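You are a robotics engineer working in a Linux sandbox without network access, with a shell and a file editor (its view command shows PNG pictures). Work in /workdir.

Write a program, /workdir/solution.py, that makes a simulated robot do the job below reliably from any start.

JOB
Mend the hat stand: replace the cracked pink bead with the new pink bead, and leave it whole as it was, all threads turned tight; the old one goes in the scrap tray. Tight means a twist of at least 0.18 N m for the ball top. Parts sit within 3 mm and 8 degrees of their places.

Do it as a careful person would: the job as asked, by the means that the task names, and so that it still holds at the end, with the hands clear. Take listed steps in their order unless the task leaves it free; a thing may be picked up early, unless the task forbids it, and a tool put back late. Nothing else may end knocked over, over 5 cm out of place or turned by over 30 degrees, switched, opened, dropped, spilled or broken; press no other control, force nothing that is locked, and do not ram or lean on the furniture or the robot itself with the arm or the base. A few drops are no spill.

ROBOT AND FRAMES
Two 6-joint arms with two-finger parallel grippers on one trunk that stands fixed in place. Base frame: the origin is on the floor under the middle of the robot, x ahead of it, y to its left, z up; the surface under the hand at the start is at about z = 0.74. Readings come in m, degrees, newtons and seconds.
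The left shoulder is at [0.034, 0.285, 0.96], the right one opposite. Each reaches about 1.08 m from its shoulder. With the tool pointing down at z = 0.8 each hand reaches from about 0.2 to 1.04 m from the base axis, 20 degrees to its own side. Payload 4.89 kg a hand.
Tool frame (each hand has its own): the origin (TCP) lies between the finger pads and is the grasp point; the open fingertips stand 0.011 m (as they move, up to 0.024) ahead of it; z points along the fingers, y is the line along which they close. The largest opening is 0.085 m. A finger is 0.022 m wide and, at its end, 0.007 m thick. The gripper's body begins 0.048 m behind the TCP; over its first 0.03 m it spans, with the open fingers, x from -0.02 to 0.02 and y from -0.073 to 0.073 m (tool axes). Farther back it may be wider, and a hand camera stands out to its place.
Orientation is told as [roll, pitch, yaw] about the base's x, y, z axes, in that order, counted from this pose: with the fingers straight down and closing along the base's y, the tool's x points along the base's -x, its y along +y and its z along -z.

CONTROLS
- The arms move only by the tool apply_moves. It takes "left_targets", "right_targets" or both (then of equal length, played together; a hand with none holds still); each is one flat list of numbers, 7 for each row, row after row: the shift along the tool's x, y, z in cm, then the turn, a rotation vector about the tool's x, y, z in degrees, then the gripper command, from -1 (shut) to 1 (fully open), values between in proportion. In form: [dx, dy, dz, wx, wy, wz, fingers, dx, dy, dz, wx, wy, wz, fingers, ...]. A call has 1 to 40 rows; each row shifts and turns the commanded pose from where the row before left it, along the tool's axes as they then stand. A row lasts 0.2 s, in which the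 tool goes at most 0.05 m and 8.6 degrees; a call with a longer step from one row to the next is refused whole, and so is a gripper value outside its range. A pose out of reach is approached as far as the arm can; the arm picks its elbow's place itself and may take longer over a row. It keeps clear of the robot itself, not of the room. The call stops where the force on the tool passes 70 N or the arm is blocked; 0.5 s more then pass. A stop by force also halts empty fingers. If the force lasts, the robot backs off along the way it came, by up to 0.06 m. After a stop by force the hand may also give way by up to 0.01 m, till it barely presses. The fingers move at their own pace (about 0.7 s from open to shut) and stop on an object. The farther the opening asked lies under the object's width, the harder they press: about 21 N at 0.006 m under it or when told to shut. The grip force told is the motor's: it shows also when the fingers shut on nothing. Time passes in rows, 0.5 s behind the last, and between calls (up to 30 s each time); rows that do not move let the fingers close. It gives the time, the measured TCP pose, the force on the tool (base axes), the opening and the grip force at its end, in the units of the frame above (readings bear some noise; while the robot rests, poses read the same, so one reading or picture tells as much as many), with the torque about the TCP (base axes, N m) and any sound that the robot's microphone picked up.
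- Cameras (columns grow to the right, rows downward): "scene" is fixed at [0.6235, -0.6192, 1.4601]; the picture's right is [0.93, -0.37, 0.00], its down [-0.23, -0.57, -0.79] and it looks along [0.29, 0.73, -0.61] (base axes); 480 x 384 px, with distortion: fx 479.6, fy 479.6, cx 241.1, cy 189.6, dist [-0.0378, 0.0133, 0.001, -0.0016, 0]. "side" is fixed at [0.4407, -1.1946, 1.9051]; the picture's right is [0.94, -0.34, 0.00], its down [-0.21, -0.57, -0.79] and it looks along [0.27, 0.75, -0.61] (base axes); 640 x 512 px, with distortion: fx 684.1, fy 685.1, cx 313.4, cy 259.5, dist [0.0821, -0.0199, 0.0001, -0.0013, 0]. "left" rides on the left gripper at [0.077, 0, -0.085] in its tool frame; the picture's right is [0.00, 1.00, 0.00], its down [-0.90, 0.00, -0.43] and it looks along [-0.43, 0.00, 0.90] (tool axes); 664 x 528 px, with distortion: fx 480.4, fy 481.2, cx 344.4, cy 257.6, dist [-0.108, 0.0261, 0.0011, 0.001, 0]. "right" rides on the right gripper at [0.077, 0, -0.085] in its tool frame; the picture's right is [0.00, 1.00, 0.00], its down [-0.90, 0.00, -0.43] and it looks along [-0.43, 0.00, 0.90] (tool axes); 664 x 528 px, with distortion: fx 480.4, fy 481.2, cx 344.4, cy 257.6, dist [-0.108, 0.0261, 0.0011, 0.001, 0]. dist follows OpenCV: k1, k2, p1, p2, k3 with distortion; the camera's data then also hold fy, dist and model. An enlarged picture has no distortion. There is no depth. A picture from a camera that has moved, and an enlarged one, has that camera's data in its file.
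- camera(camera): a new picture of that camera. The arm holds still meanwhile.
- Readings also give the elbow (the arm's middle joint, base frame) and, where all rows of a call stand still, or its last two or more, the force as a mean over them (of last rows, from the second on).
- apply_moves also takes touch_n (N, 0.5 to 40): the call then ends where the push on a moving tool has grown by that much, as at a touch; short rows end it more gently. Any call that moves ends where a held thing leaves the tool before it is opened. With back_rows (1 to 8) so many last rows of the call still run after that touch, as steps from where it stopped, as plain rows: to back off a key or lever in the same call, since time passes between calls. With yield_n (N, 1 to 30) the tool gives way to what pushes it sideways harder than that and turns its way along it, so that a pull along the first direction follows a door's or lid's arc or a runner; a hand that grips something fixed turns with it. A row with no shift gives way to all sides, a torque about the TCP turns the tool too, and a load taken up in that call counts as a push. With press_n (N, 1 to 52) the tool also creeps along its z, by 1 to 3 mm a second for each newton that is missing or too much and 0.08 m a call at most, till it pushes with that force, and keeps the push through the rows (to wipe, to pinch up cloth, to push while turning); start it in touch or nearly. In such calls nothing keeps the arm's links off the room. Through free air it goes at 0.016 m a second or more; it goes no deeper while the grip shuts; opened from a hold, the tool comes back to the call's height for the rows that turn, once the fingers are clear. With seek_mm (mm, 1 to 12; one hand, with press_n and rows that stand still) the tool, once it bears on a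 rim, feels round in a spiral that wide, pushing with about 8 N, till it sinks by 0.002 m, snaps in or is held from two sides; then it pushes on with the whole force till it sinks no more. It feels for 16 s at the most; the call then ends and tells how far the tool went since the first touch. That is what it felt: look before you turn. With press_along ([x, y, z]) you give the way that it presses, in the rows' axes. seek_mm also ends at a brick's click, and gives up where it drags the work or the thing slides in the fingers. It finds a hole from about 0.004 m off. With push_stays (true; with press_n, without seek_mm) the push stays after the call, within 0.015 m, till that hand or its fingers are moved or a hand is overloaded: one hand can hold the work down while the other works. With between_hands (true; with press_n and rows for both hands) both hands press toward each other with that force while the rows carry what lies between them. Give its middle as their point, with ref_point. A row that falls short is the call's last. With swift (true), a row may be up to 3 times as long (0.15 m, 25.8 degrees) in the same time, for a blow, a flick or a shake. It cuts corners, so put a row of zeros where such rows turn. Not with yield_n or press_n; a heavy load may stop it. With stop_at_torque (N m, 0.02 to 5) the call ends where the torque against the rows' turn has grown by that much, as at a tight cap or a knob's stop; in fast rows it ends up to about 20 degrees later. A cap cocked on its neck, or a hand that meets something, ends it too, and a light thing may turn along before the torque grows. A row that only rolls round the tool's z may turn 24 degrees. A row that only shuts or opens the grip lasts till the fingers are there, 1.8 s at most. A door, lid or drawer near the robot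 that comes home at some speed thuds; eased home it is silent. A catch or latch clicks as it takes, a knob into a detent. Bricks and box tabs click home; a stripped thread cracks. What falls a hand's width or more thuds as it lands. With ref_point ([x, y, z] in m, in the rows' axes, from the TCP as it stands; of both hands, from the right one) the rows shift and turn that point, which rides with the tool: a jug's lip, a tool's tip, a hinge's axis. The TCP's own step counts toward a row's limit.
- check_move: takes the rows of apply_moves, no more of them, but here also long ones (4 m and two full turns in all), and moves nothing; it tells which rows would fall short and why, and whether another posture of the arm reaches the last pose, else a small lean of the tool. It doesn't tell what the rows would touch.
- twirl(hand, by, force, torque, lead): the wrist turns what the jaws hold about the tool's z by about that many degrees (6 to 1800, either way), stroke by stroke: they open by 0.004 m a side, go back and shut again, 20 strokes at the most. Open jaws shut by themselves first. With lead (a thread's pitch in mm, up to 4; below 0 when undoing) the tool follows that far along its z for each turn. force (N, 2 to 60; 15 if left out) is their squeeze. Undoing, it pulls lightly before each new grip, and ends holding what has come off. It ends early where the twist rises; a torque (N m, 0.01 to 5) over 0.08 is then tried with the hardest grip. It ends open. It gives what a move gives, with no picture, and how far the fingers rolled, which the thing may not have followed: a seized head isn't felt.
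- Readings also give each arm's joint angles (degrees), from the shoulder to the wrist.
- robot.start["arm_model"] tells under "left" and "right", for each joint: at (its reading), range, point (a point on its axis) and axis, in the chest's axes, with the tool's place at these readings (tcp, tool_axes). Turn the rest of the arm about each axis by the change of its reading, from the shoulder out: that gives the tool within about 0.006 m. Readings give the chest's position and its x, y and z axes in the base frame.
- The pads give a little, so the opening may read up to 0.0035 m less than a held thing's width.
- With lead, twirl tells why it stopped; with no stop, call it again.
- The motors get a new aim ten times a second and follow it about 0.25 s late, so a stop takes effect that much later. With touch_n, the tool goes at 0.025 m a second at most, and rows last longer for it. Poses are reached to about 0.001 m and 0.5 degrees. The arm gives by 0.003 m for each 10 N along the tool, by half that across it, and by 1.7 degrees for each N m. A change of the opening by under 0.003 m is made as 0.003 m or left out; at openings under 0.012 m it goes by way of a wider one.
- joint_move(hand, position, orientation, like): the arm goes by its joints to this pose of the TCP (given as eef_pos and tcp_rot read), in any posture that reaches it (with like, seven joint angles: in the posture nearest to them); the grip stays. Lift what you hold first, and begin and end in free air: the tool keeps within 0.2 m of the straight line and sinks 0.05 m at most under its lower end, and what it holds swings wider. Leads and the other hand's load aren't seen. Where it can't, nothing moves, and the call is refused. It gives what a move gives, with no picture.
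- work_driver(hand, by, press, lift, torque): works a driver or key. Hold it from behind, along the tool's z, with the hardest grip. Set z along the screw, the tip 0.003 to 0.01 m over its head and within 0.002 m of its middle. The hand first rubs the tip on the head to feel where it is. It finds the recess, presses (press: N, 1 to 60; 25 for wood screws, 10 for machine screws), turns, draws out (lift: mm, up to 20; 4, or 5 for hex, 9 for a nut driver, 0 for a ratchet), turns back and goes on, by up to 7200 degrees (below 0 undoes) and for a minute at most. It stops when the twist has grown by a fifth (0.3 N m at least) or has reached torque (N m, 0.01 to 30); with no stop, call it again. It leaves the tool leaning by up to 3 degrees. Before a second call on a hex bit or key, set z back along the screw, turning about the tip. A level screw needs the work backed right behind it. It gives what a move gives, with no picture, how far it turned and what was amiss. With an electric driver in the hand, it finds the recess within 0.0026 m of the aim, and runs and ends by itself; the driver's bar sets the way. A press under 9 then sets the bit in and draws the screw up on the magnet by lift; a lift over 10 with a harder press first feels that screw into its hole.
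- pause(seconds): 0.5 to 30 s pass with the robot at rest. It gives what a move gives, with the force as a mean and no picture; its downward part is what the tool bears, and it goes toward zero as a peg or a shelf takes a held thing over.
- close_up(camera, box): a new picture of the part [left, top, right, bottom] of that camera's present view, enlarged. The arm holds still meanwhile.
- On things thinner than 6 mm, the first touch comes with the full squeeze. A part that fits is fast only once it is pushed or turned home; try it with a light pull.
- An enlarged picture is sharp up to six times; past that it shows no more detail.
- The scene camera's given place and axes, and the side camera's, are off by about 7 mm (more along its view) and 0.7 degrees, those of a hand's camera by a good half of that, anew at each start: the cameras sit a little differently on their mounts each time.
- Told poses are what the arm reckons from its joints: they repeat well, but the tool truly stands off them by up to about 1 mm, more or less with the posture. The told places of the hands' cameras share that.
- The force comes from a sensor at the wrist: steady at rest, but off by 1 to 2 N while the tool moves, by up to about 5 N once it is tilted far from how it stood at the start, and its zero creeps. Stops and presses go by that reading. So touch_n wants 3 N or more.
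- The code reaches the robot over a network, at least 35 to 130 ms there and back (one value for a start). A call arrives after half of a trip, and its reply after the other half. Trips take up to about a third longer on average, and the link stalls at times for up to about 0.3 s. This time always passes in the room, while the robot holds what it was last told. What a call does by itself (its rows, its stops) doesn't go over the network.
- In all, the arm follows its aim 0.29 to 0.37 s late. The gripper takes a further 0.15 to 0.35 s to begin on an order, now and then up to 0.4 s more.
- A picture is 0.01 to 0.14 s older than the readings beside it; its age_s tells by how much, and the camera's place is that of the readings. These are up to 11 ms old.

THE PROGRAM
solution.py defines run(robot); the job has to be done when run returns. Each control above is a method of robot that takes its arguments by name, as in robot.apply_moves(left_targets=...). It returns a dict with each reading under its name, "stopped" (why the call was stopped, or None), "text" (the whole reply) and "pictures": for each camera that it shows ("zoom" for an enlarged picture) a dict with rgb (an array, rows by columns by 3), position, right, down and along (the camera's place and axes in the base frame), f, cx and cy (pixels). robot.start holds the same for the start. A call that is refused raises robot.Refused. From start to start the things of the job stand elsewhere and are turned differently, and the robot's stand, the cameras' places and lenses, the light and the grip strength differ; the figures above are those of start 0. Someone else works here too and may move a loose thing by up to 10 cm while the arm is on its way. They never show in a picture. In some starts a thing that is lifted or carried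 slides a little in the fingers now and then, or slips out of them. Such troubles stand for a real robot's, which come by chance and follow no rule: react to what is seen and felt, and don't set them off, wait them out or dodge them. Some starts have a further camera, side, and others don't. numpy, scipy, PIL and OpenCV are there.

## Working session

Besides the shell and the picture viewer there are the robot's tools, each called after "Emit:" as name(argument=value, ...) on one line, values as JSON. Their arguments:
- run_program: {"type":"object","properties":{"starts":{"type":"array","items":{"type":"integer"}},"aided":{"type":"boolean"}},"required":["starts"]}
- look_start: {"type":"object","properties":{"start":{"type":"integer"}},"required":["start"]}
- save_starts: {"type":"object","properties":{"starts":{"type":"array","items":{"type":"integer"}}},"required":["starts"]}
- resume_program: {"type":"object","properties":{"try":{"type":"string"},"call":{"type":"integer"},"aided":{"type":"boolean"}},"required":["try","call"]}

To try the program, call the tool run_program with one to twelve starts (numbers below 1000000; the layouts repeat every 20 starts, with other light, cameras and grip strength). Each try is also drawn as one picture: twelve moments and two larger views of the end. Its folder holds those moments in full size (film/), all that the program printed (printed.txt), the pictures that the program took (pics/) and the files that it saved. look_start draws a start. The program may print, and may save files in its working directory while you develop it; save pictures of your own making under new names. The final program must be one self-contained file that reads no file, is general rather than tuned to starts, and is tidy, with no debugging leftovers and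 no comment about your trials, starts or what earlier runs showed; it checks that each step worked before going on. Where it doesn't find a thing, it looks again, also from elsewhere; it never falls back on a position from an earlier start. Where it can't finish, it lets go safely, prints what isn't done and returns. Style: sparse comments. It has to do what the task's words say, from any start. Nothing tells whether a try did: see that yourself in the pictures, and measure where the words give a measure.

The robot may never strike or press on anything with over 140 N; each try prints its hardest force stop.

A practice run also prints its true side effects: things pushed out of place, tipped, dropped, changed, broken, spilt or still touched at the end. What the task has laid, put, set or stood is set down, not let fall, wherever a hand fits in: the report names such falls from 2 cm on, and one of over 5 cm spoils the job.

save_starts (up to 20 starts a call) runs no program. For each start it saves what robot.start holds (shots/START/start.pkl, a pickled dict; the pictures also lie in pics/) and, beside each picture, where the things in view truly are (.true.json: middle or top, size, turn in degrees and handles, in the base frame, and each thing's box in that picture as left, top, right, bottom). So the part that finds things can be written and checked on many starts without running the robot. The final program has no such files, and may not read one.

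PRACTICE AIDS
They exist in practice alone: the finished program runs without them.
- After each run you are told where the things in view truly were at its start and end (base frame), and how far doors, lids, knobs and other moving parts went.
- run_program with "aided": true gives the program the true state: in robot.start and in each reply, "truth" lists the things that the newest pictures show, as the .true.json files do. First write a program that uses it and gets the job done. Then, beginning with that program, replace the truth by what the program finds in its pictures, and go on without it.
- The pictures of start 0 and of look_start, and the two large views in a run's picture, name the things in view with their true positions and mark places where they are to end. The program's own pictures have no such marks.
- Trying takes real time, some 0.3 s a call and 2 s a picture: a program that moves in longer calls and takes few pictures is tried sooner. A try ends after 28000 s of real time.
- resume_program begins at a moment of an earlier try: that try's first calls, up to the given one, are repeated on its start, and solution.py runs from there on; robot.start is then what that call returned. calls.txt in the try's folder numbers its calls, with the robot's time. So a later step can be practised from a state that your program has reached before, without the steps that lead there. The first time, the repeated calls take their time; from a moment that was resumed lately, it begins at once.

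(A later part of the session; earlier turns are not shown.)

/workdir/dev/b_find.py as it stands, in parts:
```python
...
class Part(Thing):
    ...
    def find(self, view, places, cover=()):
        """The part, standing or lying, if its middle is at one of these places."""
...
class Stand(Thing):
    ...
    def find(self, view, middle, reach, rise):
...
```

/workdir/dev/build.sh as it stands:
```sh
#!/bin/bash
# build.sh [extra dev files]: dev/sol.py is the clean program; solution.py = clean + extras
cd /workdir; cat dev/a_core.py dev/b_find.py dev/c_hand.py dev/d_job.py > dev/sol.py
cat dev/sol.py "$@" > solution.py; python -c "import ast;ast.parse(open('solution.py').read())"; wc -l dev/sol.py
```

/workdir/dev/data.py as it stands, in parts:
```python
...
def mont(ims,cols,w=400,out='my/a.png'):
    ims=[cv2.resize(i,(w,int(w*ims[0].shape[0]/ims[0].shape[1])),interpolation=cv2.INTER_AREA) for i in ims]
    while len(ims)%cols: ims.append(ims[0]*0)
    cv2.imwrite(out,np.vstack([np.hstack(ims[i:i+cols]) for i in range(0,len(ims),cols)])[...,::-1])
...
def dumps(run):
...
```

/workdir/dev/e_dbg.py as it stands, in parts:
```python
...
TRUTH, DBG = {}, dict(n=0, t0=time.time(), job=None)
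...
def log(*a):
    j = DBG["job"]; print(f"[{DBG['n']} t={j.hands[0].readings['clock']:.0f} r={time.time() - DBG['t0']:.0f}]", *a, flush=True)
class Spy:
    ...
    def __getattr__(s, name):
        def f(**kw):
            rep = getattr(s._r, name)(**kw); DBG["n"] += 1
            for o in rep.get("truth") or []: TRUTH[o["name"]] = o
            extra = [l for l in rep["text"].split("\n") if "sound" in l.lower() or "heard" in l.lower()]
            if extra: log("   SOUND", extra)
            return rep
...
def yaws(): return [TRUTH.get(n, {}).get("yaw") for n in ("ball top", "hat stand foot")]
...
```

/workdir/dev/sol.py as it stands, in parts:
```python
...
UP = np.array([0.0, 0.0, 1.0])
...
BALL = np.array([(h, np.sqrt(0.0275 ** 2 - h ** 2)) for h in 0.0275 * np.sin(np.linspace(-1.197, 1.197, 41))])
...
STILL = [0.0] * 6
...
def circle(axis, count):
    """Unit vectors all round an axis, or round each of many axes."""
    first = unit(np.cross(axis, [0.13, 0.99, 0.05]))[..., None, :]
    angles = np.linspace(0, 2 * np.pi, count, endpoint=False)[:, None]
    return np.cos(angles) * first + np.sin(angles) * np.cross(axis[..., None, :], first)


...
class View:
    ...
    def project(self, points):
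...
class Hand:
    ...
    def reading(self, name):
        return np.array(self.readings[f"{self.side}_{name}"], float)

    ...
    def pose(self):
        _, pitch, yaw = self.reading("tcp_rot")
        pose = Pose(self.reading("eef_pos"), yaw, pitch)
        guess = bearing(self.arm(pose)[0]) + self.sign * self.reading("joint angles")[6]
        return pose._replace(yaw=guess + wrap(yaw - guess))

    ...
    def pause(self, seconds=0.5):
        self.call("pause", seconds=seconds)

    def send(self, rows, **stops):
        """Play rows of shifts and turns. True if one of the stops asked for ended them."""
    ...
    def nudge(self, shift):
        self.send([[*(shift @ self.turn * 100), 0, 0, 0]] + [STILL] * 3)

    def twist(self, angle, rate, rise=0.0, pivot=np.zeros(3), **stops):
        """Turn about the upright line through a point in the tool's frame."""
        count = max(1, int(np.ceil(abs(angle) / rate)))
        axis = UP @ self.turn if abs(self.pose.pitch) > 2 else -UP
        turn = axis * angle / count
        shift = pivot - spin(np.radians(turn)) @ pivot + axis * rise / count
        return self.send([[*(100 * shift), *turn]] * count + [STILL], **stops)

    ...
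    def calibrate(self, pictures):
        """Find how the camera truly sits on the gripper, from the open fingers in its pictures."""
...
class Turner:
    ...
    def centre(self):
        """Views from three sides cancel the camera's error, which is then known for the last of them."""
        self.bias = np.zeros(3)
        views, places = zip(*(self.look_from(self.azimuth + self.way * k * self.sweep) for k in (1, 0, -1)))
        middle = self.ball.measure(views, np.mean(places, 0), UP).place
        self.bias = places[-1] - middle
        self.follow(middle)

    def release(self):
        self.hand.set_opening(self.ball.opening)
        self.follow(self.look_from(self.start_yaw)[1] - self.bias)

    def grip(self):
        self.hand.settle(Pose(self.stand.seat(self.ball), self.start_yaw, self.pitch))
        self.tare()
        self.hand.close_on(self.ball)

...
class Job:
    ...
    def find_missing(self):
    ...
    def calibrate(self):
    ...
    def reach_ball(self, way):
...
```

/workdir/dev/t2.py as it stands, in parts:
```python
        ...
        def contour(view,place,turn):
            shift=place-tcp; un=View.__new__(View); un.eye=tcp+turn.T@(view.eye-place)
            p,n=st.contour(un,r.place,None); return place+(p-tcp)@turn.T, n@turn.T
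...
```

```bash
cd /workdir && python - <<'E'
s=open('dev/e_dbg.py').read()
s=s.replace('''            rep = getattr(s._r, name)(**kw); DBG["n"] += 1''','''            if time.time() - DBG["t0"] > DBG.get("cap", 2400): raise TimeoutError("dev cap")
            rep = getattr(s._r, name)(**kw); DBG["n"] += 1''')
open('dev/e_dbg.py','w').write(s)
E
cat > dev/x1.py <<'E'

def run(robot):
    job = DBG["job"] = Job(Spy(robot)); DBG["cap"] = 900
    job.calibrate(); job.find_missing()
    t = job.reach_ball(1); t.centre(); h = t.hand
    def say(tag, cam=False):
        if cam: job.robot.camera(camera="scene")
        log(tag, f"z{h.pose.place[2]*1000:.2f} yaw{h.pose.yaw - t.azimuth:.1f} push{t.push:.1f} T{h.reading('torque')[2]-t.idle_torque:.3f} w{h.reading('width')} g{h.reading('gripper_force')} F{h.reading('force')}", yaws() if cam else "")
    t.grip(); say("grip", True)
    for k in range(4): h.nudge(-UP * 0.0012); say("nudge")
    for k in range(3): h.pause(2); say("wait")
    for k in range(12): h.twist(3, 2); h.pause(); say("undo", k % 3 == 2)
    h.twist(40, 8); say("undone", True)
    t.way = -1; t.start_yaw = t.azimuth + t.sweep
    t.release(); t.grip(); say("grip", True)
    for k in range(4): h.nudge(-UP * 0.0012); say("nudge")
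    h.twist(-50, 8); say("back", True)
    for k in range(22):
        h.send([[0, 0, 0, *((UP @ h.turn) * -2)]] * 2 + [STILL] * 6); say("do", k % 2 == 1)
        if k == 14:
            for j in range(4): h.nudge(-UP * 0.0012); say("nudge")
E
dev/build.sh dev/e_dbg.py dev/x1.py
```

```text
1428 dev/sol.py
```

Emit:
run_program(starts=[1,3], aided=true)

```text
start 1: the program ran to its end; ended at 165 s after 124 calls; force stops 0; side effects: hs ball is still touched; picture: runs/010_start1/film.png
truly, at the start (base frame, m): hat stand foot middle [0.871, 0.159, 0.835], turned -112.0 degrees; white bead middle [0.871, 0.159, 0.785], turned -112.0 degrees; yellow bead middle [0.871, 0.159, 0.821], turned -112.0 degrees; pink bead middle [0.741, 0.054, 0.767], turned 178.0 degrees; teal bead middle [0.871, 0.159, 0.893], turned -112.0 degrees; ball top middle [0.871, 0.159, 0.937], turned -112.0 degrees; cracked pink bead middle [0.871, 0.159, 0.857], turned -112.0 degrees; scrap top [0.819, -0.079, 0.753], turned -87.0 degrees
truly, at the end (base frame, m): hat stand foot middle [0.871, 0.159, 0.835], turned -142.0 degrees; white bead middle [0.871, 0.159, 0.785], turned -142.0 degrees; yellow bead middle [0.871, 0.159, 0.821], turned -142.0 degrees; pink bead middle [0.741, 0.054, 0.767], turned 178.0 degrees; teal bead middle [0.872, 0.158, 0.893], turned -142.0 degrees; ball top middle [0.871, 0.159, 0.937], turned -159.0 degrees; cracked pink bead middle [0.871, 0.159, 0.857], turned -142.0 degrees; scrap top [0.819, -0.079, 0.753], turned -87.0 degrees; mending board middle [0.888, 0.125, 0.744], turned -87.0 degrees; scrap tray middle [0.819, -0.079, 0.761], turned -87.0 degrees; hat stand leaflet middle [1.205, 0.188, 0.873], turned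 -90.0 degrees
 w0.0544 g23.0 F[-0.4  0.7 10.1] 
[87 t=106 r=184] back z935.80 yaw100.1 push8.5 T0.020 w0.0544 g22.8 F[0.2 0.6 9. ] [-87.0, -111.0]
[88 t=109 r=190] do z935.70 yaw96.2 push8.4 T0.010 w0.0544 g22.8 F[0.4 0.9 8.9] 
[90 t=111 r=196] do z935.70 yaw92.3 push8.3 T0.010 w0.0544 g23.0 F[0.3 1.2 8.8] [-94.0, -111.0]
[91 t=113 r=201] do z935.70 yaw88.4 push9.4 T0.020 w0.0544 g22.2 F[-0.1  0.7  9.9] 
[93 t=116 r=208] do z935.70 yaw84.1 push8.3 T0.070 w0.0544 g23.0 F[-0.1  1.   8.8] [-103.0, -111.0]
[94 t=118 r=214] do z935.70 yaw80.3 push8.7 T0.080 w0.0544 g23.0 F[-1.8  0.7  9.2] 
[96 t=120 r=220] do z935.60 yaw76.4 push6.9 T0.120 w0.0544 g23.2 F[-0.1  0.3  7.4] [-110.0, -112.0]
[97 t=123 r=225] do z935.60 yaw72.3 push6.7 T0.140 w0.0544 g22.8 F[-0.4  0.7  7.2] 
[99 t=125 r=231] do z935.60 yaw68.4 push6.8 T0.200 w0.0544 g22.8 F[0.6 0.5 7.3] [-118.0, -112.0]
[100 t=128 r=236] do z935.60 yaw64.7 push6.6 T0.250 w0.0544 g23.0 F[0.3 0.7 7.1] 
[102 t=130 r=241] do z935.20 yaw60.7 push6.1 T0.270 w0.0544 g23.0 F[-0.1  0.4  6.6] [-124.0, -113.0]
[103 t=132 r=246] do z934.60 yaw56.4 push6.0 T0.230 w0.054 g22.6 F[0.1 1.1 6.5] 
[105 t=135 r=252] do z934.20 yaw52.3 push5.5 T0.110 w0.0536 g22.9 F[0.3 0.  6. ] [-125.0, -114.0]
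[106 t=137 r=257] do z933.80 yaw48.4 push4.9 T0.180 w0.0528 g22.8 F[-0.1  1.1  5.4] 
[108 t=140 r=263] do z933.60 yaw44.7 push4.6 T0.230 w0.0528 g22.8 F[0.5 0.3 5.1] [-129.0, -118.0]
[109 t=142 r=268] do z933.40 yaw40.4 push3.9 T0.190 w0.0528 g22.6 F[0.1 1.  4.4] 
[110 t=144 r=271] nudge z933.40 yaw40.3 push5.7 T0.140 w0.0528 g22.8 F[0.2 1.  6.2] 
[111 t=145 r=274] nudge z933.40 yaw40.3 push9.2 T0.110 w0.0528 g22.5 F[-0.1  1.   9.7] 
[112 t=147 r=277] nudge z933.40 yaw40.3 push10.9 T0.100 w0.0528 g22.6 F[ 0.   1.2 11.4] 
[113 t=148 r=281] nudge z933.40 yaw40.2 push12.4 T0.080 w0.0528 g23.5 F[-0.6  1.3 12.9] 
[115 t=150 r=287] do z933.30 yaw36.9 push11.0 T0.300 w0.0528 g22.9 F[ 0.5 -0.2 11.5] [-136.0, -122.0]
[116 t=153 r=292] do z932.90 yaw32.8 push11.4 T0.370 w0.0532 g22.8 F[-0.7  0.9 11.9] 
[118 t=155 r=298] do z932.60 yaw28.9 push10.0 T0.290 w0.0532 g23.3 F[ 0.5  1.  10.5] [-143.0, -127.0]
[119 t=158 r=303] do z932.30 yaw24.4 push9.5 T0.270 w0.0532 g22.7 F[ 0.8 -0.4 10. ] 
[121 t=160 r=309] do z932.00 yaw20.6 push10.1 T0.230 w0.0532 g22.4 F[-1.8  1.  10.6] [-151.0, -134.0]
[122 t=162 r=314] do z931.80 yaw16.7 push8.1 T0.300 w0.0532 g22.6 F[-0.2  0.6  8.6] 
[124 t=165 r=321] do z931.70 yaw12.7 push8.7 T0.280 w0.0532 g23.0 F[-0.5  0.2  9.2] [-159.0, -142.0]

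start 3: the program ran to its end; ended at 177 s after 133 calls; force stops 0; side effects: hs ball is still touched; picture: runs/010_start3/film.png
truly, at the start (base frame, m): hat stand foot middle [0.897, -0.105, 0.835], turned -82.0 degrees; white bead middle [0.897, -0.105, 0.785], turned -82.0 degrees; yellow bead middle [0.897, -0.105, 0.821], turned -82.0 degrees; pink bead middle [0.781, 0.16, 0.767], turned 150.0 degrees; teal bead middle [0.897, -0.105, 0.893], turned -82.0 degrees; ball top middle [0.897, -0.105, 0.937], turned -82.0 degrees; cracked pink bead middle [0.897, -0.105, 0.857], turned -82.0 degrees; scrap top [0.754, -0.002, 0.753], turned -178.0 degrees
truly, at the end (base frame, m): hat stand foot middle [0.897, -0.108, 0.835], turned -118.0 degrees; white bead middle [0.897, -0.108, 0.785], turned -119.0 degrees; yellow bead middle [0.897, -0.108, 0.821], turned -119.0 degrees; pink bead middle [0.781, 0.16, 0.767], turned 150.0 degrees; teal bead middle [0.896, -0.108, 0.893], turned -119.0 degrees; ball top middle [0.897, -0.108, 0.937], turned -137.0 degrees; cracked pink bead middle [0.897, -0.108, 0.857], turned -119.0 degrees; scrap top [0.754, -0.002, 0.753], turned -178.0 degrees; mending board middle [0.903, -0.045, 0.744], turned -93.0 degrees; scrap tray middle [0.754, -0.002, 0.761], turned -178.0 degrees; hat stand leaflet middle [1.231, 0.058, 0.873], turned -90.0 degrees
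] 
[96 t=118 r=180] back z937.90 yaw9.9 push8.1 T0.030 w0.0533 g22.8 F[-3.2  0.3  8.4] [-56.0, -82.0]
[97 t=120 r=186] do z937.90 yaw6.0 push8.7 T0.020 w0.0533 g22.6 F[0.5 1.6 9. ] 
[99 t=123 r=193] do z937.90 yaw2.1 push10.2 T0.050 w0.0533 g23.3 F[ 0.3  1.7 10.5] [-63.0, -82.0]
[100 t=125 r=199] do z937.90 yaw-1.9 push8.7 T0.040 w0.0533 g23.5 F[-1.   1.6  9. ] 
[102 t=127 r=206] do z937.80 yaw-6.0 push8.5 T0.080 w0.0533 g22.3 F[-1.1  2.5  8.8] [-71.0, -82.0]
[103 t=130 r=212] do z937.80 yaw-9.7 push8.9 T0.090 w0.0533 g22.2 F[-1.2  1.5  9.2] 
[105 t=132 r=218] do z937.80 yaw-13.6 push8.3 T0.100 w0.0533 g22.4 F[-0.9  1.4  8.6] [-78.0, -82.0]
[106 t=135 r=224] do z937.80 yaw-17.8 push8.0 T0.120 w0.0533 g22.7 F[-0.4  1.6  8.3] 
[108 t=137 r=231] do z937.70 yaw-21.7 push8.6 T0.170 w0.0533 g23.3 F[0.2 1.7 8.9] [-86.0, -82.0]
[109 t=139 r=237] do z937.60 yaw-25.5 push9.0 T0.210 w0.0528 g22.6 F[0.4 0.4 9.3] 
[111 t=142 r=243] do z937.50 yaw-29.6 push8.6 T0.310 w0.0528 g22.9 F[-0.5  0.5  8.9] [-93.0, -83.0]
[112 t=144 r=249] do z937.40 yaw-33.4 push7.8 T0.250 w0.0528 g23.2 F[0.2 0.8 8.1] 
[114 t=147 r=255] do z937.20 yaw-37.7 push6.6 T0.260 w0.0528 g23.0 F[ 1.5 -0.7  6.9] [-101.0, -88.0]
[115 t=149 r=260] do z936.90 yaw-41.4 push7.7 T0.300 w0.0528 g22.9 F[ 0.4 -0.9  8. ] 
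[117 t=151 r=266] do z936.80 yaw-45.8 push7.8 T0.280 w0.0528 g22.7 F[ 1.  -0.6  8.1] [-108.0, -95.0]
[118 t=154 r=270] do z936.70 yaw-49.6 push6.6 T0.230 w0.0528 g23.3 F[ 0.  -0.7  6.9] 
[119 t=155 r=273] nudge z936.70 yaw-49.7 push8.3 T0.160 w0.0528 g22.6 F[0.2 1.1 8.6] 
[120 t=157 r=276] nudge z936.70 yaw-49.8 push10.1 T0.120 w0.0528 g22.5 F[ 0.5  1.4 10.4] 
[121 t=158 r=280] nudge z936.60 yaw-49.8 push11.3 T0.100 w0.0528 g23.2 F[ 0.3  1.5 11.6] 
[122 t=160 r=284] nudge z936.60 yaw-49.9 push12.9 T0.090 w0.0528 g22.9 F[ 0.   0.9 13.2] 
[124 t=162 r=290] do z936.30 yaw-53.2 push14.4 T0.400 w0.0533 g22.4 F[-1.5 -0.1 14.7] [-115.0, -99.0]
[125 t=165 r=295] do z935.80 yaw-57.6 push13.0 T0.320 w0.0533 g22.6 F[-2.7 -0.4 13.3] 
[127 t=167 r=300] do z935.40 yaw-61.6 push12.9 T0.240 w0.0533 g22.9 F[-1.3 -0.5 13.2] [-122.0, -104.0]
[128 t=170 r=305] do z935.10 yaw-65.4 push11.6 T0.280 w0.0533 g23.2 F[-0.4  1.4 11.9] 
[130 t=172 r=311] do z934.90 yaw-69.2 push12.7 T0.370 w0.0533 g23.0 F[-0.8  0.6 13. ] [-129.0, -111.0]
[131 t=174 r=316] do z934.60 yaw-73.4 push11.9 T0.360 w0.0533 g23.1 F[-0.6  1.9 12.2] 
[133 t=177 r=322] do z934.50 yaw-77.6 push10.5 T0.220 w0.0536 g22.7 F[ 1.4 -2.  10.8] [-137.0, -118.0]
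```

```bash
cd /workdir && awk '/centre/{f=1} f{print}' runs/010_start1/printed.txt | head -36 | cut -c1-150; awk '/centre/{f=1} f{print}' runs/010_start3/printed.txt | head -30 | cut -c1-150
```

```text
[30 t=36 r=28]   centre left 0 150 [871.2 159.2 935.8] bias [ 0.  -0.2  0. ]  err[ 0.2  0.2 -1.2] tilt0
[36 t=42 r=33] grip z936.30 yaw-149.9 push0.7 T-0.010 w0.0532 g22.3 F[-1.2  2.1  0.5] [-112.0, -112.0]
[37 t=44 r=37] nudge z936.30 yaw-149.9 push4.3 T0.000 w0.0532 g22.6 F[-0.4  1.3  4.1] 
[38 t=45 r=40] nudge z936.30 yaw-149.9 push5.9 T-0.010 w0.0532 g22.7 F[-0.6  1.3  5.7] 
[39 t=47 r=44] nudge z936.30 yaw-149.9 push7.8 T-0.010 w0.0532 g22.7 F[-0.8  1.2  7.6] 
[40 t=48 r=48] nudge z936.30 yaw-149.9 push9.2 T0.010 w0.0532 g23.3 F[-1.3  1.3  9. ] 
[41 t=51 r=53] wait z936.30 yaw-149.8 push9.4 T0.010 w0.0532 g22.6 F[-1.1  1.3  9.2] 
[42 t=54 r=59] wait z936.30 yaw-149.8 push9.2 T0.020 w0.0532 g23.2 F[-1.   1.5  9. ] 
[43 t=56 r=65] wait z936.20 yaw-149.8 push9.1 T0.020 w0.0532 g22.6 F[-1.1  1.3  8.9] 
[45 t=59 r=71] undo z936.20 yaw-147.2 push8.8 T-0.090 w0.0532 g22.6 F[-1.   0.8  8.6] 
[47 t=61 r=77] undo z936.10 yaw-144.0 push9.4 T-0.080 w0.0532 g22.7 F[-1.1  1.2  9.2] 
[50 t=64 r=83] undo z936.10 yaw-141.0 push9.2 T-0.070 w0.0532 g22.8 F[-0.7  0.7  9. ] [-103.0, -112.0]
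[52 t=66 r=89] undo z936.00 yaw-138.2 push9.1 T-0.050 w0.0532 g22.7 F[-0.7  1.1  8.9] 
[54 t=69 r=95] undo z936.00 yaw-135.2 push9.5 T-0.060 w0.0532 g22.7 F[-0.9  1.4  9.3] 
[57 t=71 r=102] undo z936.00 yaw-132.1 push8.8 T-0.070 w0.0528 g23.1 F[-1.1  0.9  8.6] [-95.0, -111.0]
[59 t=74 r=109] undo z936.00 yaw-129.1 push8.7 T-0.050 w0.0528 g22.9 F[-1.1  0.6  8.5] 
[61 t=76 r=116] undo z935.90 yaw-126.2 push9.2 T-0.040 w0.0528 g22.4 F[0.2 1.3 9. ] 
[64 t=79 r=124] undo z935.90 yaw-123.3 push9.7 T-0.020 w0.0528 g23.1 F[-0.9  0.9  9.5] [-86.0, -111.0]
[66 t=81 r=130] undo z935.90 yaw-120.2 push9.4 T-0.040 w0.0528 g22.7 F[-2.4  2.1  9.2] 
[68 t=84 r=136] undo z935.90 yaw-117.0 push8.5 T-0.040 w0.0528 g22.7 F[ 1.8 -0.3  8.3] 
[71 t=86 r=143] undo z935.90 yaw-114.3 push9.1 T-0.040 w0.0528 g22.8 F[ 2.3 -0.1  8.9] [-77.0, -111.0]
[73 t=88 r=150] undone z936.00 yaw-74.0 push9.4 T-0.060 w0.0528 g23.2 F[0.3 0.9 9.2] [-37.0, -111.0]
[78 t=95 r=157]     spot ball top tool[ 0.3 -0.1 -0.4] at[871.1 158.9 935.9] s0.78 tilt0.0 err[ 0.1 -0.1 -1.1] tilt0 w0.0688 F[0.  0.6 0.3]
[81 t=98 r=161] grip z936.00 yaw149.9 push0.3 T-0.010 w0.0544 g23.4 F[0.2 0.4 0.8] [-37.0, -111.0]
[82 t=99 r=165] nudge z935.90 yaw149.9 push2.6 T-0.010 w0.0544 g22.7 F[0.1 0.1 3.1] 
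[83 t=101 r=169] nudge z935.90 yaw149.9 push4.2 T0.000 w0.0544 g23.0 F[-0.1  0.2  4.7] 
[84 t=102 r=173] nudge z935.90 yaw149.9 push5.9 T-0.030 w0.0544 g22.6 F[-0.2  0.2  6.4] 
[85 t=104 r=177] nudge z935.90 yaw149.9 push9.6 T-0.020 w0.0544 g23.0 F[-0.4  0.7 10.1] 
[87 t=106 r=184] back z935.80 yaw100.1 push8.5 T0.020 w0.0544 g22.8 F[0.2 0.6 9. ] [-87.0, -111.0]
[88 t=109 r=190] do z935.70 yaw96.2 push8.4 T0.010 w0.0544 g22.8 F[0.4 0.9 8.9] 
[90 t=111 r=196] do z935.70 yaw92.3 push8.3 T0.010 w0.0544 g23.0 F[0.3 1.2 8.8] [-94.0, -111.0]
[91 t=113 r=201] do z935.70 yaw88.4 push9.4 T0.020 w0.0544 g22.2 F[-0.1  0.7  9.9] 
[93 t=116 r=208] do z935.70 yaw84.1 push8.3 T0.070 w0.0544 g23.0 F[-0.1  1.   8.8] [-103.0, -111.0]
[94 t=118 r=214] do z935.70 yaw80.3 push8.7 T0.080 w0.0544 g23.0 F[-1.8  0.7  9.2] 
[96 t=120 r=220] do z935.60 yaw76.4 push6.9 T0.120 w0.0544 g23.2 F[-0.1  0.3  7.4] [-110.0, -112.0]
[97 t=123 r=225] do z935.60 yaw72.3 push6.7 T0.140 w0.0544 g22.8 F[-0.4  0.7  7.2] 
[36 t=45 r=33]   centre right -10 60 [ 897.6 -106.3  937. ] bias [-0.   0.2  0.2]  err[ 0.6 -1.3  0. ] tilt0
[42 t=51 r=38] grip z937.40 yaw-59.7 push1.4 T0.010 w0.0543 g22.5 F[2.7 1.7 1.9] [-82.0, -82.0]
[43 t=52 r=41] nudge z937.30 yaw-59.7 push3.8 T0.020 w0.0543 g23.1 F[2.9 1.3 4.3] 
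[44 t=54 r=45] nudge z937.30 yaw-59.7 push6.2 T0.010 w0.0543 g22.8 F[3.  1.1 6.7] 
[45 t=56 r=48] nudge z937.20 yaw-59.7 push7.9 T0.010 w0.0543 g23.2 F[1.8 0.7 8.4] 
[46 t=57 r=51] nudge z937.20 yaw-59.7 push9.4 T0.020 w0.0543 g22.7 F[1.7 0.5 9.9] 
[47 t=60 r=57] wait z937.20 yaw-59.7 push9.2 T0.010 w0.0543 g23.0 F[1.4 0.6 9.7] 
[48 t=62 r=62] wait z937.20 yaw-59.7 push9.1 T0.020 w0.0543 g23.1 F[1.2 0.2 9.6] 
[49 t=65 r=68] wait z937.20 yaw-59.7 push9.1 T0.010 w0.0543 g22.5 F[0.8 0.5 9.6] 
[51 t=68 r=73] undo z937.20 yaw-56.8 push7.7 T-0.070 w0.0543 g22.7 F[2.  0.9 8.2] 
[53 t=70 r=78] undo z937.20 yaw-53.9 push9.5 T-0.030 w0.0543 g22.5 F[ 1.9  0.4 10. ] 
[56 t=72 r=84] undo z937.20 yaw-50.7 push8.5 T-0.050 w0.0543 g22.9 F[1.  1.2 9. ] [-73.0, -82.0]
[58 t=75 r=89] undo z937.20 yaw-47.9 push7.9 T-0.040 w0.0543 g22.8 F[0.8 1.4 8.4] 
[60 t=78 r=95] undo z937.20 yaw-45.0 push8.4 T-0.040 w0.0543 g23.1 F[1.4 1.2 8.9] 
[63 t=80 r=102] undo z937.20 yaw-41.8 push8.4 T-0.020 w0.0543 g23.6 F[0.8 1.1 8.9] [-64.0, -82.0]
[65 t=82 r=108] undo z937.20 yaw-38.9 push8.6 T-0.020 w0.0543 g23.0 F[-0.1  0.4  9.1] 
[67 t=85 r=114] undo z937.20 yaw-35.8 push7.8 T-0.020 w0.0543 g22.8 F[0.4 1.4 8.3] 
[70 t=87 r=120] undo z937.20 yaw-32.9 push7.3 T-0.020 w0.0543 g22.9 F[-0.3  0.8  7.8] [-55.0, -82.0]
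[72 t=90 r=126] undo z937.20 yaw-29.7 push8.4 T-0.020 w0.0543 g22.6 F[1.3 0.7 8.9] 
[74 t=92 r=131] undo z937.20 yaw-26.8 push8.2 T-0.020 w0.0543 g22.5 F[ 0.1 -0.3  8.7] 
[77 t=95 r=137] undo z937.20 yaw-23.8 push8.3 T-0.040 w0.0543 g22.4 F[-0.3  0.2  8.8] [-46.0, -82.0]
[79 t=97 r=144] undone z937.30 yaw16.3 push7.4 T-0.030 w0.0543 g23.3 F[0.4 1.8 7.9] [-6.0, -82.0]
[84 t=103 r=150]     spot ball top tool[ 0.3  0.2 -0.3] at[ 897.3 -106.8  937.4] s0.90 tilt0.0 err[ 0.3 -0.8  0.4] tilt0 w0.0692 F[ 0.7 -0.4 -0.5]
[90 t=109 r=156] grip z938.10 yaw59.8 push-0.4 T0.020 w0.0533 g22.4 F[ 1.1 -0.5 -0.1] [-6.0, -82.0]
[91 t=111 r=160] nudge z938.10 yaw59.8 push2.1 T0.010 w0.0533 g23.0 F[ 1.3 -0.6  2.4] 
[92 t=112 r=164] nudge z938.10 yaw59.8 push5.8 T-0.020 w0.0533 g22.8 F[ 1.2 -0.4  6.1] 
[93 t=114 r=168] nudge z938.10 yaw59.8 push7.4 T-0.010 w0.0533 g23.1 F[ 1.  -0.2  7.7] 
[94 t=116 r=172] nudge z938.10 yaw59.8 push9.1 T-0.010 w0.0533 g23.1 F[ 1.  -0.4  9.4] 
[96 t=118 r=180] back z937.90 yaw9.9 push8.1 T0.030 w0.0533 g22.8 F[-3.2  0.3  8.4] [-56.0, -82.0]
[97 t=120 r=186] do z937.90 yaw6.0 push8.7 T0.020 w0.0533 g22.6 F[0.5 1.6 9. ] 
```

```bash
cd /workdir && grep -n "centre" runs/009_start9/printed.txt | head -3 | cut -c1-160; awk '/== put_ball_on/{f=1} f{print; c++} c>62{exit}' runs/009_start9/printed.txt | grep -v "plan\|set_down\|put ball" | cut -c1-170
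```

```text
13:[29 t=34 r=26]   centre left 0 150 [818.4  35.3 935.6] bias [ 0.1 -0.   0.1]  err[ 0.4  0.3 -1.4] tilt0
149:[397 t=572 r=777]   centre left 0 150 [816.6  36.1 942.1] bias [-0. -0. -0.]  err[-0.4  0.1 -0.9] tilt0
210:[694 t=959 r=1441]   centre left 0 150 [816.1  36.5 935.7] bias [ 0.1 -0.2  0.1]  err[ 0.1  0.5 -1.3] tilt0
[252 t=357 r=474] == put_ball_on
[259 t=367 r=481]     spot ball top tool[0.9 0.5 1.6] at[790.7 175.9 773.9] s0.86 tilt0.0 err[-0.3 -0.1 -1.1] tilt0 w0.0697 F[-0.5 -0.2  0.6]
[267 t=376 r=490]     spot ball top tool[-0.2  0.   0.7] at[790.6 176.  817.8] s0.76 tilt0.4 err[-0.4  0.  -1.2] tilt0 w0.0543 F[-0.5  0.3 -0.9]
[271 t=389 r=501]     spot ball top tool[-0.3  0.1  0.7] at[782.2  72.5 979.9] s0.76 tilt0.3 err[ 0.2  0.5 -1.1] tilt0 w0.0543 F[-0.5  0.2 -0.7]
[271 t=389 r=501]   put hat stand [816.5  36.1 748.4] s0.89 ax[0.0, 0.0, 1.0]  err[-1.5  1.1] tilt0
[274 t=391 r=504]     spot ball top tool[-0.2  0.1  0.7] at[817.2  36.3 963.9] s0.76 tilt0.3 err[ 0.2  0.3 -1.1] tilt0 w0.0543 F[-0.5  0.  -0.8]
[281 t=400 r=517]     spot ball top tool[-0.3  0.1  0.9] at[816.2  36.2 944.2] s0.76 tilt0.3 err[ 0.2  0.2 -0.8] tilt3 w0.0543 F[-0.1  0.   0.3]
[282 t=408 r=545]   stroke 300@8 stop=False yaw-150 lift6.96 push0.6 T0.01 F[-1.1 -3.  -0.3] [135.0, -116.0]
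[283 t=410 r=549]   comes_off True -0.2
Setback: the thread of the ball top does not take
[283 t=410 r=549] ^^^ setback
[283 t=410 r=549] == recover
[286 t=413 r=559]     spot ball top tool[-0.3  0.1  0.9] at[816.2  36.4 947. ] s0.76 tilt0.1 err[ 0.2  0.4 -1. ] tilt3 w0.0543 F[-0.4  0.1 -1.1]
[289 t=416 r=563]     spot ball top tool[-0.3  0.1  0.9] at[816.4  36.5 970.9] s0.76 tilt0.1 err[ 0.4  0.5 -1.1] tilt3 w0.0543 F[-0.5  0.2 -1.2]
[289 t=416 r=563] == park 
[292 t=419 r=566]     spot ball top tool[-0.4  0.1  0.9] at[785.3 174.9 951.1] s0.76 tilt0.8 err[ 0.3 -0.1 -0.9] tilt4 w0.0543 F[-0.7 -0.1 -0.8]
[295 t=422 r=570]     spot ball top tool[-0.4  0.1  0.9] at[785.1 175.5 820.7] s0.73 tilt0.4 err[ 0.1  0.5 -1.3] tilt3 w0.0543 F[-0.6  0.  -0.2]
[297 t=426 r=574]   let_go [785.5 176.3 774.6] F [-0.4  0.   0.7]
[302 t=431 r=580] == put_ball_on
[309 t=440 r=587]     spot ball top tool[0.2 0.4 2. ] at[787.  176.7 774.2] s0.88 tilt0.0 err[ 0.  -0.3 -0.8] tilt0 w0.0689 F[-0.4  0.3 -0.2]
[314 t=445 r=594]     spot ball top tool[0.2 0.1 0.1] at[786.8 176.6 818.1] s0.71 tilt0.0 err[-0.2  0.6 -0.9] tilt0 w0.0543 F[-0.4 -0.4 -1. ]
[318 t=457 r=606]     spot ball top tool[-0.   0.1  0.2] at[782.1  72.3 980.2] s0.76 tilt0.3 err[ 0.1  0.3 -0.8] tilt0 w0.0543 F[-0.2  0.  -0.2]
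[318 t=457 r=606]   put hat stand [816.2  36.  748.4] s0.82 ax[0.0, 0.0, 1.0]  err[-0.8  1. ] tilt0
[321 t=460 r=609]     spot ball top tool[0.1 0.1 0.2] at[816.4  36.5 963.9] s0.73 tilt0.3 err[ 0.4  0.5 -1.1] tilt0 w0.0543 F[-0.3  0.2 -0.7]
[328 t=469 r=623]     spot ball top tool[0.1 0.1 0.3] at[815.7  36.2 944.3] s0.74 tilt0.1 err[-0.3  0.2 -0.7] tilt4 w0.0543 F[-0.3  0.1  0.5]
[329 t=477 r=651]   stroke 300@8 stop=False yaw-150 lift6.96 push2.1 T0.01 F[-0.8 -3.1  1.1] [135.0, -116.0]
[332 t=482 r=660]   comes_off True -0.1
Setback: the thread of the ball top does not take
[332 t=482 r=660] ^^^ setback
[332 t=482 r=660] == recover
[335 t=485 r=663]     spot ball top tool[0.1 0.2 0.2] at[816.1  36.  948.1] s0.76 tilt0.3 err[ 0.1 -0.  -0.9] tilt4 w0.0543 F[-0.2 -0.1 -0.9]
[338 t=488 r=666]     spot ball top tool[-0.   0.1  0.4] at[815.6  36.  970.9] s0.76 tilt0.1 err[-0.4 -0.  -1.1] tilt3 w0.0543 F[-0.2 -0.1 -0.7]
[338 t=488 r=666] == park 
[341 t=492 r=670]     spot ball top tool[-0.1  0.1  0.4] at[785.7 176.  952.9] s0.75 tilt0.3 err[-0.3  0.  -1.1] tilt4 w0.0543 F[-0.5  0.5 -0.4]
[344 t=495 r=673]     spot ball top tool[0.  0.1 0.3] at[785.1 175.7 820.8] s0.76 tilt0.3 err[ 0.1 -0.3 -1.2] tilt4 w0.0543 F[-0.7  0.1 -0.2]
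[346 t=499 r=678]   let_go [785.7 175.6 774.4] F [-0.5 -0.1  1. ]
[351 t=504 r=683] == put_ball_on
[358 t=512 r=689]     spot ball top tool[0.2 0.4 2.5] at[787.3 176.  774.1] s0.86 tilt0.0 err[ 0.3  0.  -0.9] tilt0 w0.0689 F[-0.3  0.2 -0.1]
[366 t=520 r=698]     spot ball top tool[0.1 0.1 0.3] at[787.1 176.  818. ] s0.73 tilt0.6 err[ 0.1  0.  -1. ] tilt1 w0.0543 F[-0.3  0.5 -1.3]
[370 t=533 r=708]     spot ball top tool[-0.1  0.1  0.3] at[782.2  73.3 980. ] s0.78 tilt0.2 err[ 0.2  0.3 -1. ] tilt0 w0.0543 F[-0.1  0.4 -0.5]
[370 t=533 r=709]   put hat stand [816.2  36.3 748.4] s0.86 ax[0.0, 0.0, 1.0]  err[0.2 1.3] tilt0
[373 t=536 r=712]     spot ball top tool[0.1 0.1 0.3] at[815.8  36.2 964.2] s0.74 tilt0.3 err[-0.2  0.2 -0.8] tilt0 w0.0543 F[-0.3  0.4 -0.3]
[380 t=544 r=725]     spot ball top tool[0.2 0.1 0.2] at[816.4  36.1 943.7] s0.76 tilt0.3 err[ 0.4  0.1 -1.3] tilt0 w0.0543 F[ 0.  -2.7  0.5]
[381 t=553 r=751]   stroke 300@8 stop=False yaw-150 lift6.96 push-2.1 T0.03 F[ 0.5 -0.7 -3.4] [134.0, -127.0]
[385 t=559 r=767]   comes_off False 0.0
[385 t=559 r=767]   let_go [816.8  36.1 942.3] F [ 0.4 -0.7 -1.3]
[386 t=560 r=769] == screw_home 
[388 t=561 r=770]     spot ball top tool[0.1 0.2 0.4] at[816.6  36.  942.1] s0.89 tilt0.0 err[-0.4  0.  -0.9] tilt0 w0.0689 F[-0.2  0.3 -0.3]
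[392 t=566 r=773]     spot ball top tool[0.4 0.6 0.3] at[816.6  36.6 942.3] s0.84 tilt0.0 err[-0.4  0.6 -0.7] tilt0 w0.0689 F[-0.2  0.3  0.1]
[397 t=572 r=777]     spot ball top tool[-0.6  0.2  0.1] at[816.6  36.  942.1] s0.77 tilt0.0 err[-0.4  0.  -0.9] tilt0 w0.0689 F[-0.5  0.8 -0.2]
```

```bash
cd /workdir && for s in 3 16; do awk '/== put_ball_on/{f=1} f{print; c++} c>22{exit}' runs/009_start$s/printed.txt | grep -v "plan\|set_down\|put ball" | cut -c1-170; echo; done
```

```text
[408 t=634 r=926] == put_ball_on
[415 t=647 r=934]     spot ball top tool[-0.3  0.1  0.4] at[ 868.3 -245.2  775.3] s0.93 tilt0.0 err[ 0.3 -0.2  0.3] tilt0 w0.0697 F[ 0.5  0.1 -0.1]
[423 t=656 r=944]     spot ball top tool[ 0.2 -0.   0.4] at[ 868.  -245.3  820. ] s0.84 tilt0.0 err[ 0.  -1.3 -0. ] tilt0 w0.0543 F[ 1.4  0.  -1. ]
[426 t=661 r=949]     spot ball top tool[-0.1 -0.1  0.9] at[912.8 -77.6 991.3] s0.78 tilt5.1 err[ 0.8 -0.6  0.3] tilt5 w0.0543 F[ 1.  -0.5 -0.8]
[426 t=661 r=950]   put hat stand [ 897.5 -106.8  749.8] s0.89 ax[0.0, 0.0, 1.0]  err[ 0.5 -0.8] tilt0
[429 t=664 r=953]     spot ball top tool[ 0.2 -0.   0.4] at[ 896.8 -106.9  965.9] s0.85 tilt0.1 err[-0.2 -0.9  0.9] tilt0 w0.0543 F[ 1.3  0.  -0.2]
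[436 t=674 r=967]     spot ball top tool[ 0.3 -0.   0.4] at[ 897.3 -107.1  944.8] s0.90 tilt0.3 err[ 0.3 -1.1  0.8] tilt0 w0.0543 F[ 1.6 -1.2  0.7]
[437 t=678 r=980]   stroke 120@8 stop=False yaw-60 lift7.58 push-0.4 T0.01 F[-0.2  1.  -1.4] [-44.0, -80.0]
[439 t=681 r=989]   comes_off False -0.3
[439 t=681 r=989]   let_go [ 897.2 -107.   944.7] F [-0.2 -0.9 -1.3]
[440 t=682 r=991] == screw_home 
[442 t=683 r=993]     spot ball top tool[ 0.3 -1.   0.8] at[ 896.4 -107.7  944.3] s0.86 tilt0.0 err[ 0.4 -0.7  0.3] tilt0 w0.0692 F[1.5 0.2 0. ]
[445 t=687 r=996]     spot ball top tool[ 1.2 -0.8  0.4] at[ 896.4 -107.8  944.5] s0.83 tilt0.0 err[ 0.4 -0.8  0.5] tilt0 w0.0692 F[ 1.7 -0.5 -0.2]
[448 t=691 r=999]     spot ball top tool[0.7 0.5 0.8] at[ 896.6 -107.6  944.1] s0.86 tilt0.0 err[ 0.6 -0.6  0.1] tilt0 w0.0692 F[ 2.  -0.1 -0.8]
[448 t=691 r=999]   centre right -10 60 [ 896.5 -107.7  944.2] bias [ 0.1  0.1 -0.1]  err[ 0.5 -0.7  0.2] tilt0
[456 t=705 r=1030]   stroke 120@8 stop=False yaw-60 lift6.38 push3.3 T0.02 F[ 0.8 -0.7  3. ] [-164.0, -80.0]
[461 t=712 r=1036]     spot ball top tool[-0.3 -0.2  0.5] at[ 896.5 -107.8  943.6] s0.89 tilt0.0 err[ 0.5 -0.8  0.6] tilt0 w0.0692 F[ 0.8 -0.6 -0.7]
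[469 t=727 r=1068]   stroke 120@8 stop=False yaw-60 lift5.86 push1.8 T0.01 F[0.8 3.9 2.5] [76.0, -81.0]
[474 t=735 r=1076]     spot ball top tool[ 0.1 -1.2  0.3] at[ 897.9 -108.   943.3] s0.93 tilt0.0 err[ 0.9 -1.   0.3] tilt0 w0.0692 F[ 1.1  0.  -0.5]
[480 t=745 r=1101]   stroke 120@8 stop=False yaw-60 lift5.55 push2.7 T0.02 F[-1.5 -1.1  2.4] [-44.0, -82.0]

[256 t=374 r=486] == put_ball_on
[263 t=383 r=493]     spot ball top tool[-0.1  0.6  1.5] at[866.9 332.1 773.7] s0.88 tilt0.0 err[-0.1  0.1 -1.3] tilt0 w0.0688 F[-0.2  0.4  0. ]
[271 t=392 r=503]     spot ball top tool[ 0.4 -0.   0.4] at[866.4 331.6 817.4] s0.69 tilt0.1 err[ 0.4  0.6 -1.6] tilt0 w0.0544 F[-0.1  0.3 -0.4]
[274 t=395 r=507]     spot ball top tool[ 0.3 -0.   0.1] at[868.1 223.4 980.1] s0.81 tilt0.1 err[ 0.1  0.4 -0.9] tilt0 w0.0544 F[-0.1  0.8 -0.8]
[274 t=395 r=507]   put hat stand [907.5 194.4 747.9] s0.84 ax[0.0, 0.0, 1.0]  err[-0.5  1.4] tilt0
[277 t=398 r=510]     spot ball top tool[-0.2 -0.3  1. ] at[907.6 195.4 962.4] s0.72 tilt0.1 err[-0.4  1.4 -1.6] tilt0 w0.0544 F[ 0.  -0.4 -1. ]
[284 t=407 r=523]     spot ball top tool[ 0.3 -0.1  0.5] at[907.9 193.6 942.7] s0.78 tilt0.0 err[-0.1  0.6 -1.3] tilt0 w0.0544 F[-1.1  1.7 -0.8]
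[285 t=416 r=548]   stroke 300@8 stop=False yaw-150 lift6.96 push-3.2 T0.05 F[-0.7  0.2 -3.6] [179.0, -102.0]
[289 t=422 r=565]   comes_off False 2.2
[289 t=422 r=565]   let_go [907.7 194.4 941.7] F [-0.4 -0.2  1.8]
[290 t=423 r=567] == screw_home 
[292 t=424 r=569]     spot ball top tool[ 0.4 -0.  -0.7] at[907.8 194.4 941.9] s0.84 tilt0.0 err[-0.2  0.4 -1.1] tilt0 w0.0688 F[-0.1 -0.6  0. ]
[295 t=428 r=572]     spot ball top tool[ 0.2  0.1 -0.4] at[907.5 194.4 942. ] s0.81 tilt0.0 err[-0.5  0.4 -1. ] tilt0 w0.0688 F[-0.5  0.3 -0.8]
[298 t=432 r=575]     spot ball top tool[-0.  -0.2 -0.4] at[907.8 194.2 941.7] s0.77 tilt0.0 err[-0.2  0.2 -1.3] tilt0 w0.0688 F[ 0.1 -0.7 -0.4]
[298 t=432 r=575]   centre left 0 150 [907.7 194.3 941.7] bias [ 0.1 -0.1  0. ]  err[-0.3  0.3 -1.3] tilt0
[307 t=447 r=610]   stroke 300@24 stop=False yaw-150 lift5.10 push4.1 T0.05 F[-2.9 -0.9  4. ] [-120.0, -102.0]
[313 t=456 r=618]     spot ball top tool[-0.4  0.5  0. ] at[907.4 194.4 940.7] s0.81 tilt0.0 err[ 0.4  0.4 -1.3] tilt0 w0.0688 F[-0.3 -0.9  0. ]
[320 t=467 r=639]   stroke 300@24 stop=False yaw-150 lift4.04 push5.5 T0.01 F[ 2.2 -1.2  4.5] [-60.0, -102.0]
[325 t=475 r=646]     spot ball top tool[-0.  -0.6  0.4] at[907.4 194.7 939.6] s0.75 tilt0.0 err[ 0.4  0.7 -1.4] tilt0 w0.0696 F[-0.6 -0.3 -0.2]
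[332 t=488 r=670]   stroke 300@24 stop=False yaw-150 lift2.96 push3.1 T0.05 F[ 0.4 -2.6  3.9] [0.0, -102.0]
```

```bash
cd /workdir && cat > dev/t3.py <<'E'
from data import *
ims=[]
for run in sys.argv[1:]:
    for d,v,b in dumps(run):
        if d['wanted']!='hat stand' or d['n']>450: continue
        st=b.stand; r=b.find(v,st)
        if not r or st.stack[-1].shape is BALL: continue
        st.place=r.place; side='left' if 'start3' not in run else 'right'; tcp=v.eye-d['R']@d['E'][side]
        off=(st.tip-tcp)@d['R']
        if abs(off[0]-0.05)>0.012: continue
        u=v.project(st.tip); S=5; W=60
        M=np.array([[S,0,-S*u[0]+W*S],[0,S,-S*u[1]+W*S]]); im=cv2.warpAffine(v.rgb,M,(2*W*S,2*W*S),flags=cv2.INTER_CUBIC).clip(0,255).astype(np.uint8)
        for p in v.project(st.contour(v,st.place,None)[0]): cv2.circle(im,tuple(np.round(M@[*p,1]).astype(int)),2,(255,0,0),-1)
        cv2.putText(im,f"{run[-7:]} {d['n']}",(5,30),0,1,(255,255,0),2); ims.append(im)
mont(ims[:12],4,400)
E
python dev/t3.py runs/009_start9 runs/009_start16 runs/009_start3
```

```text
(no output)
```

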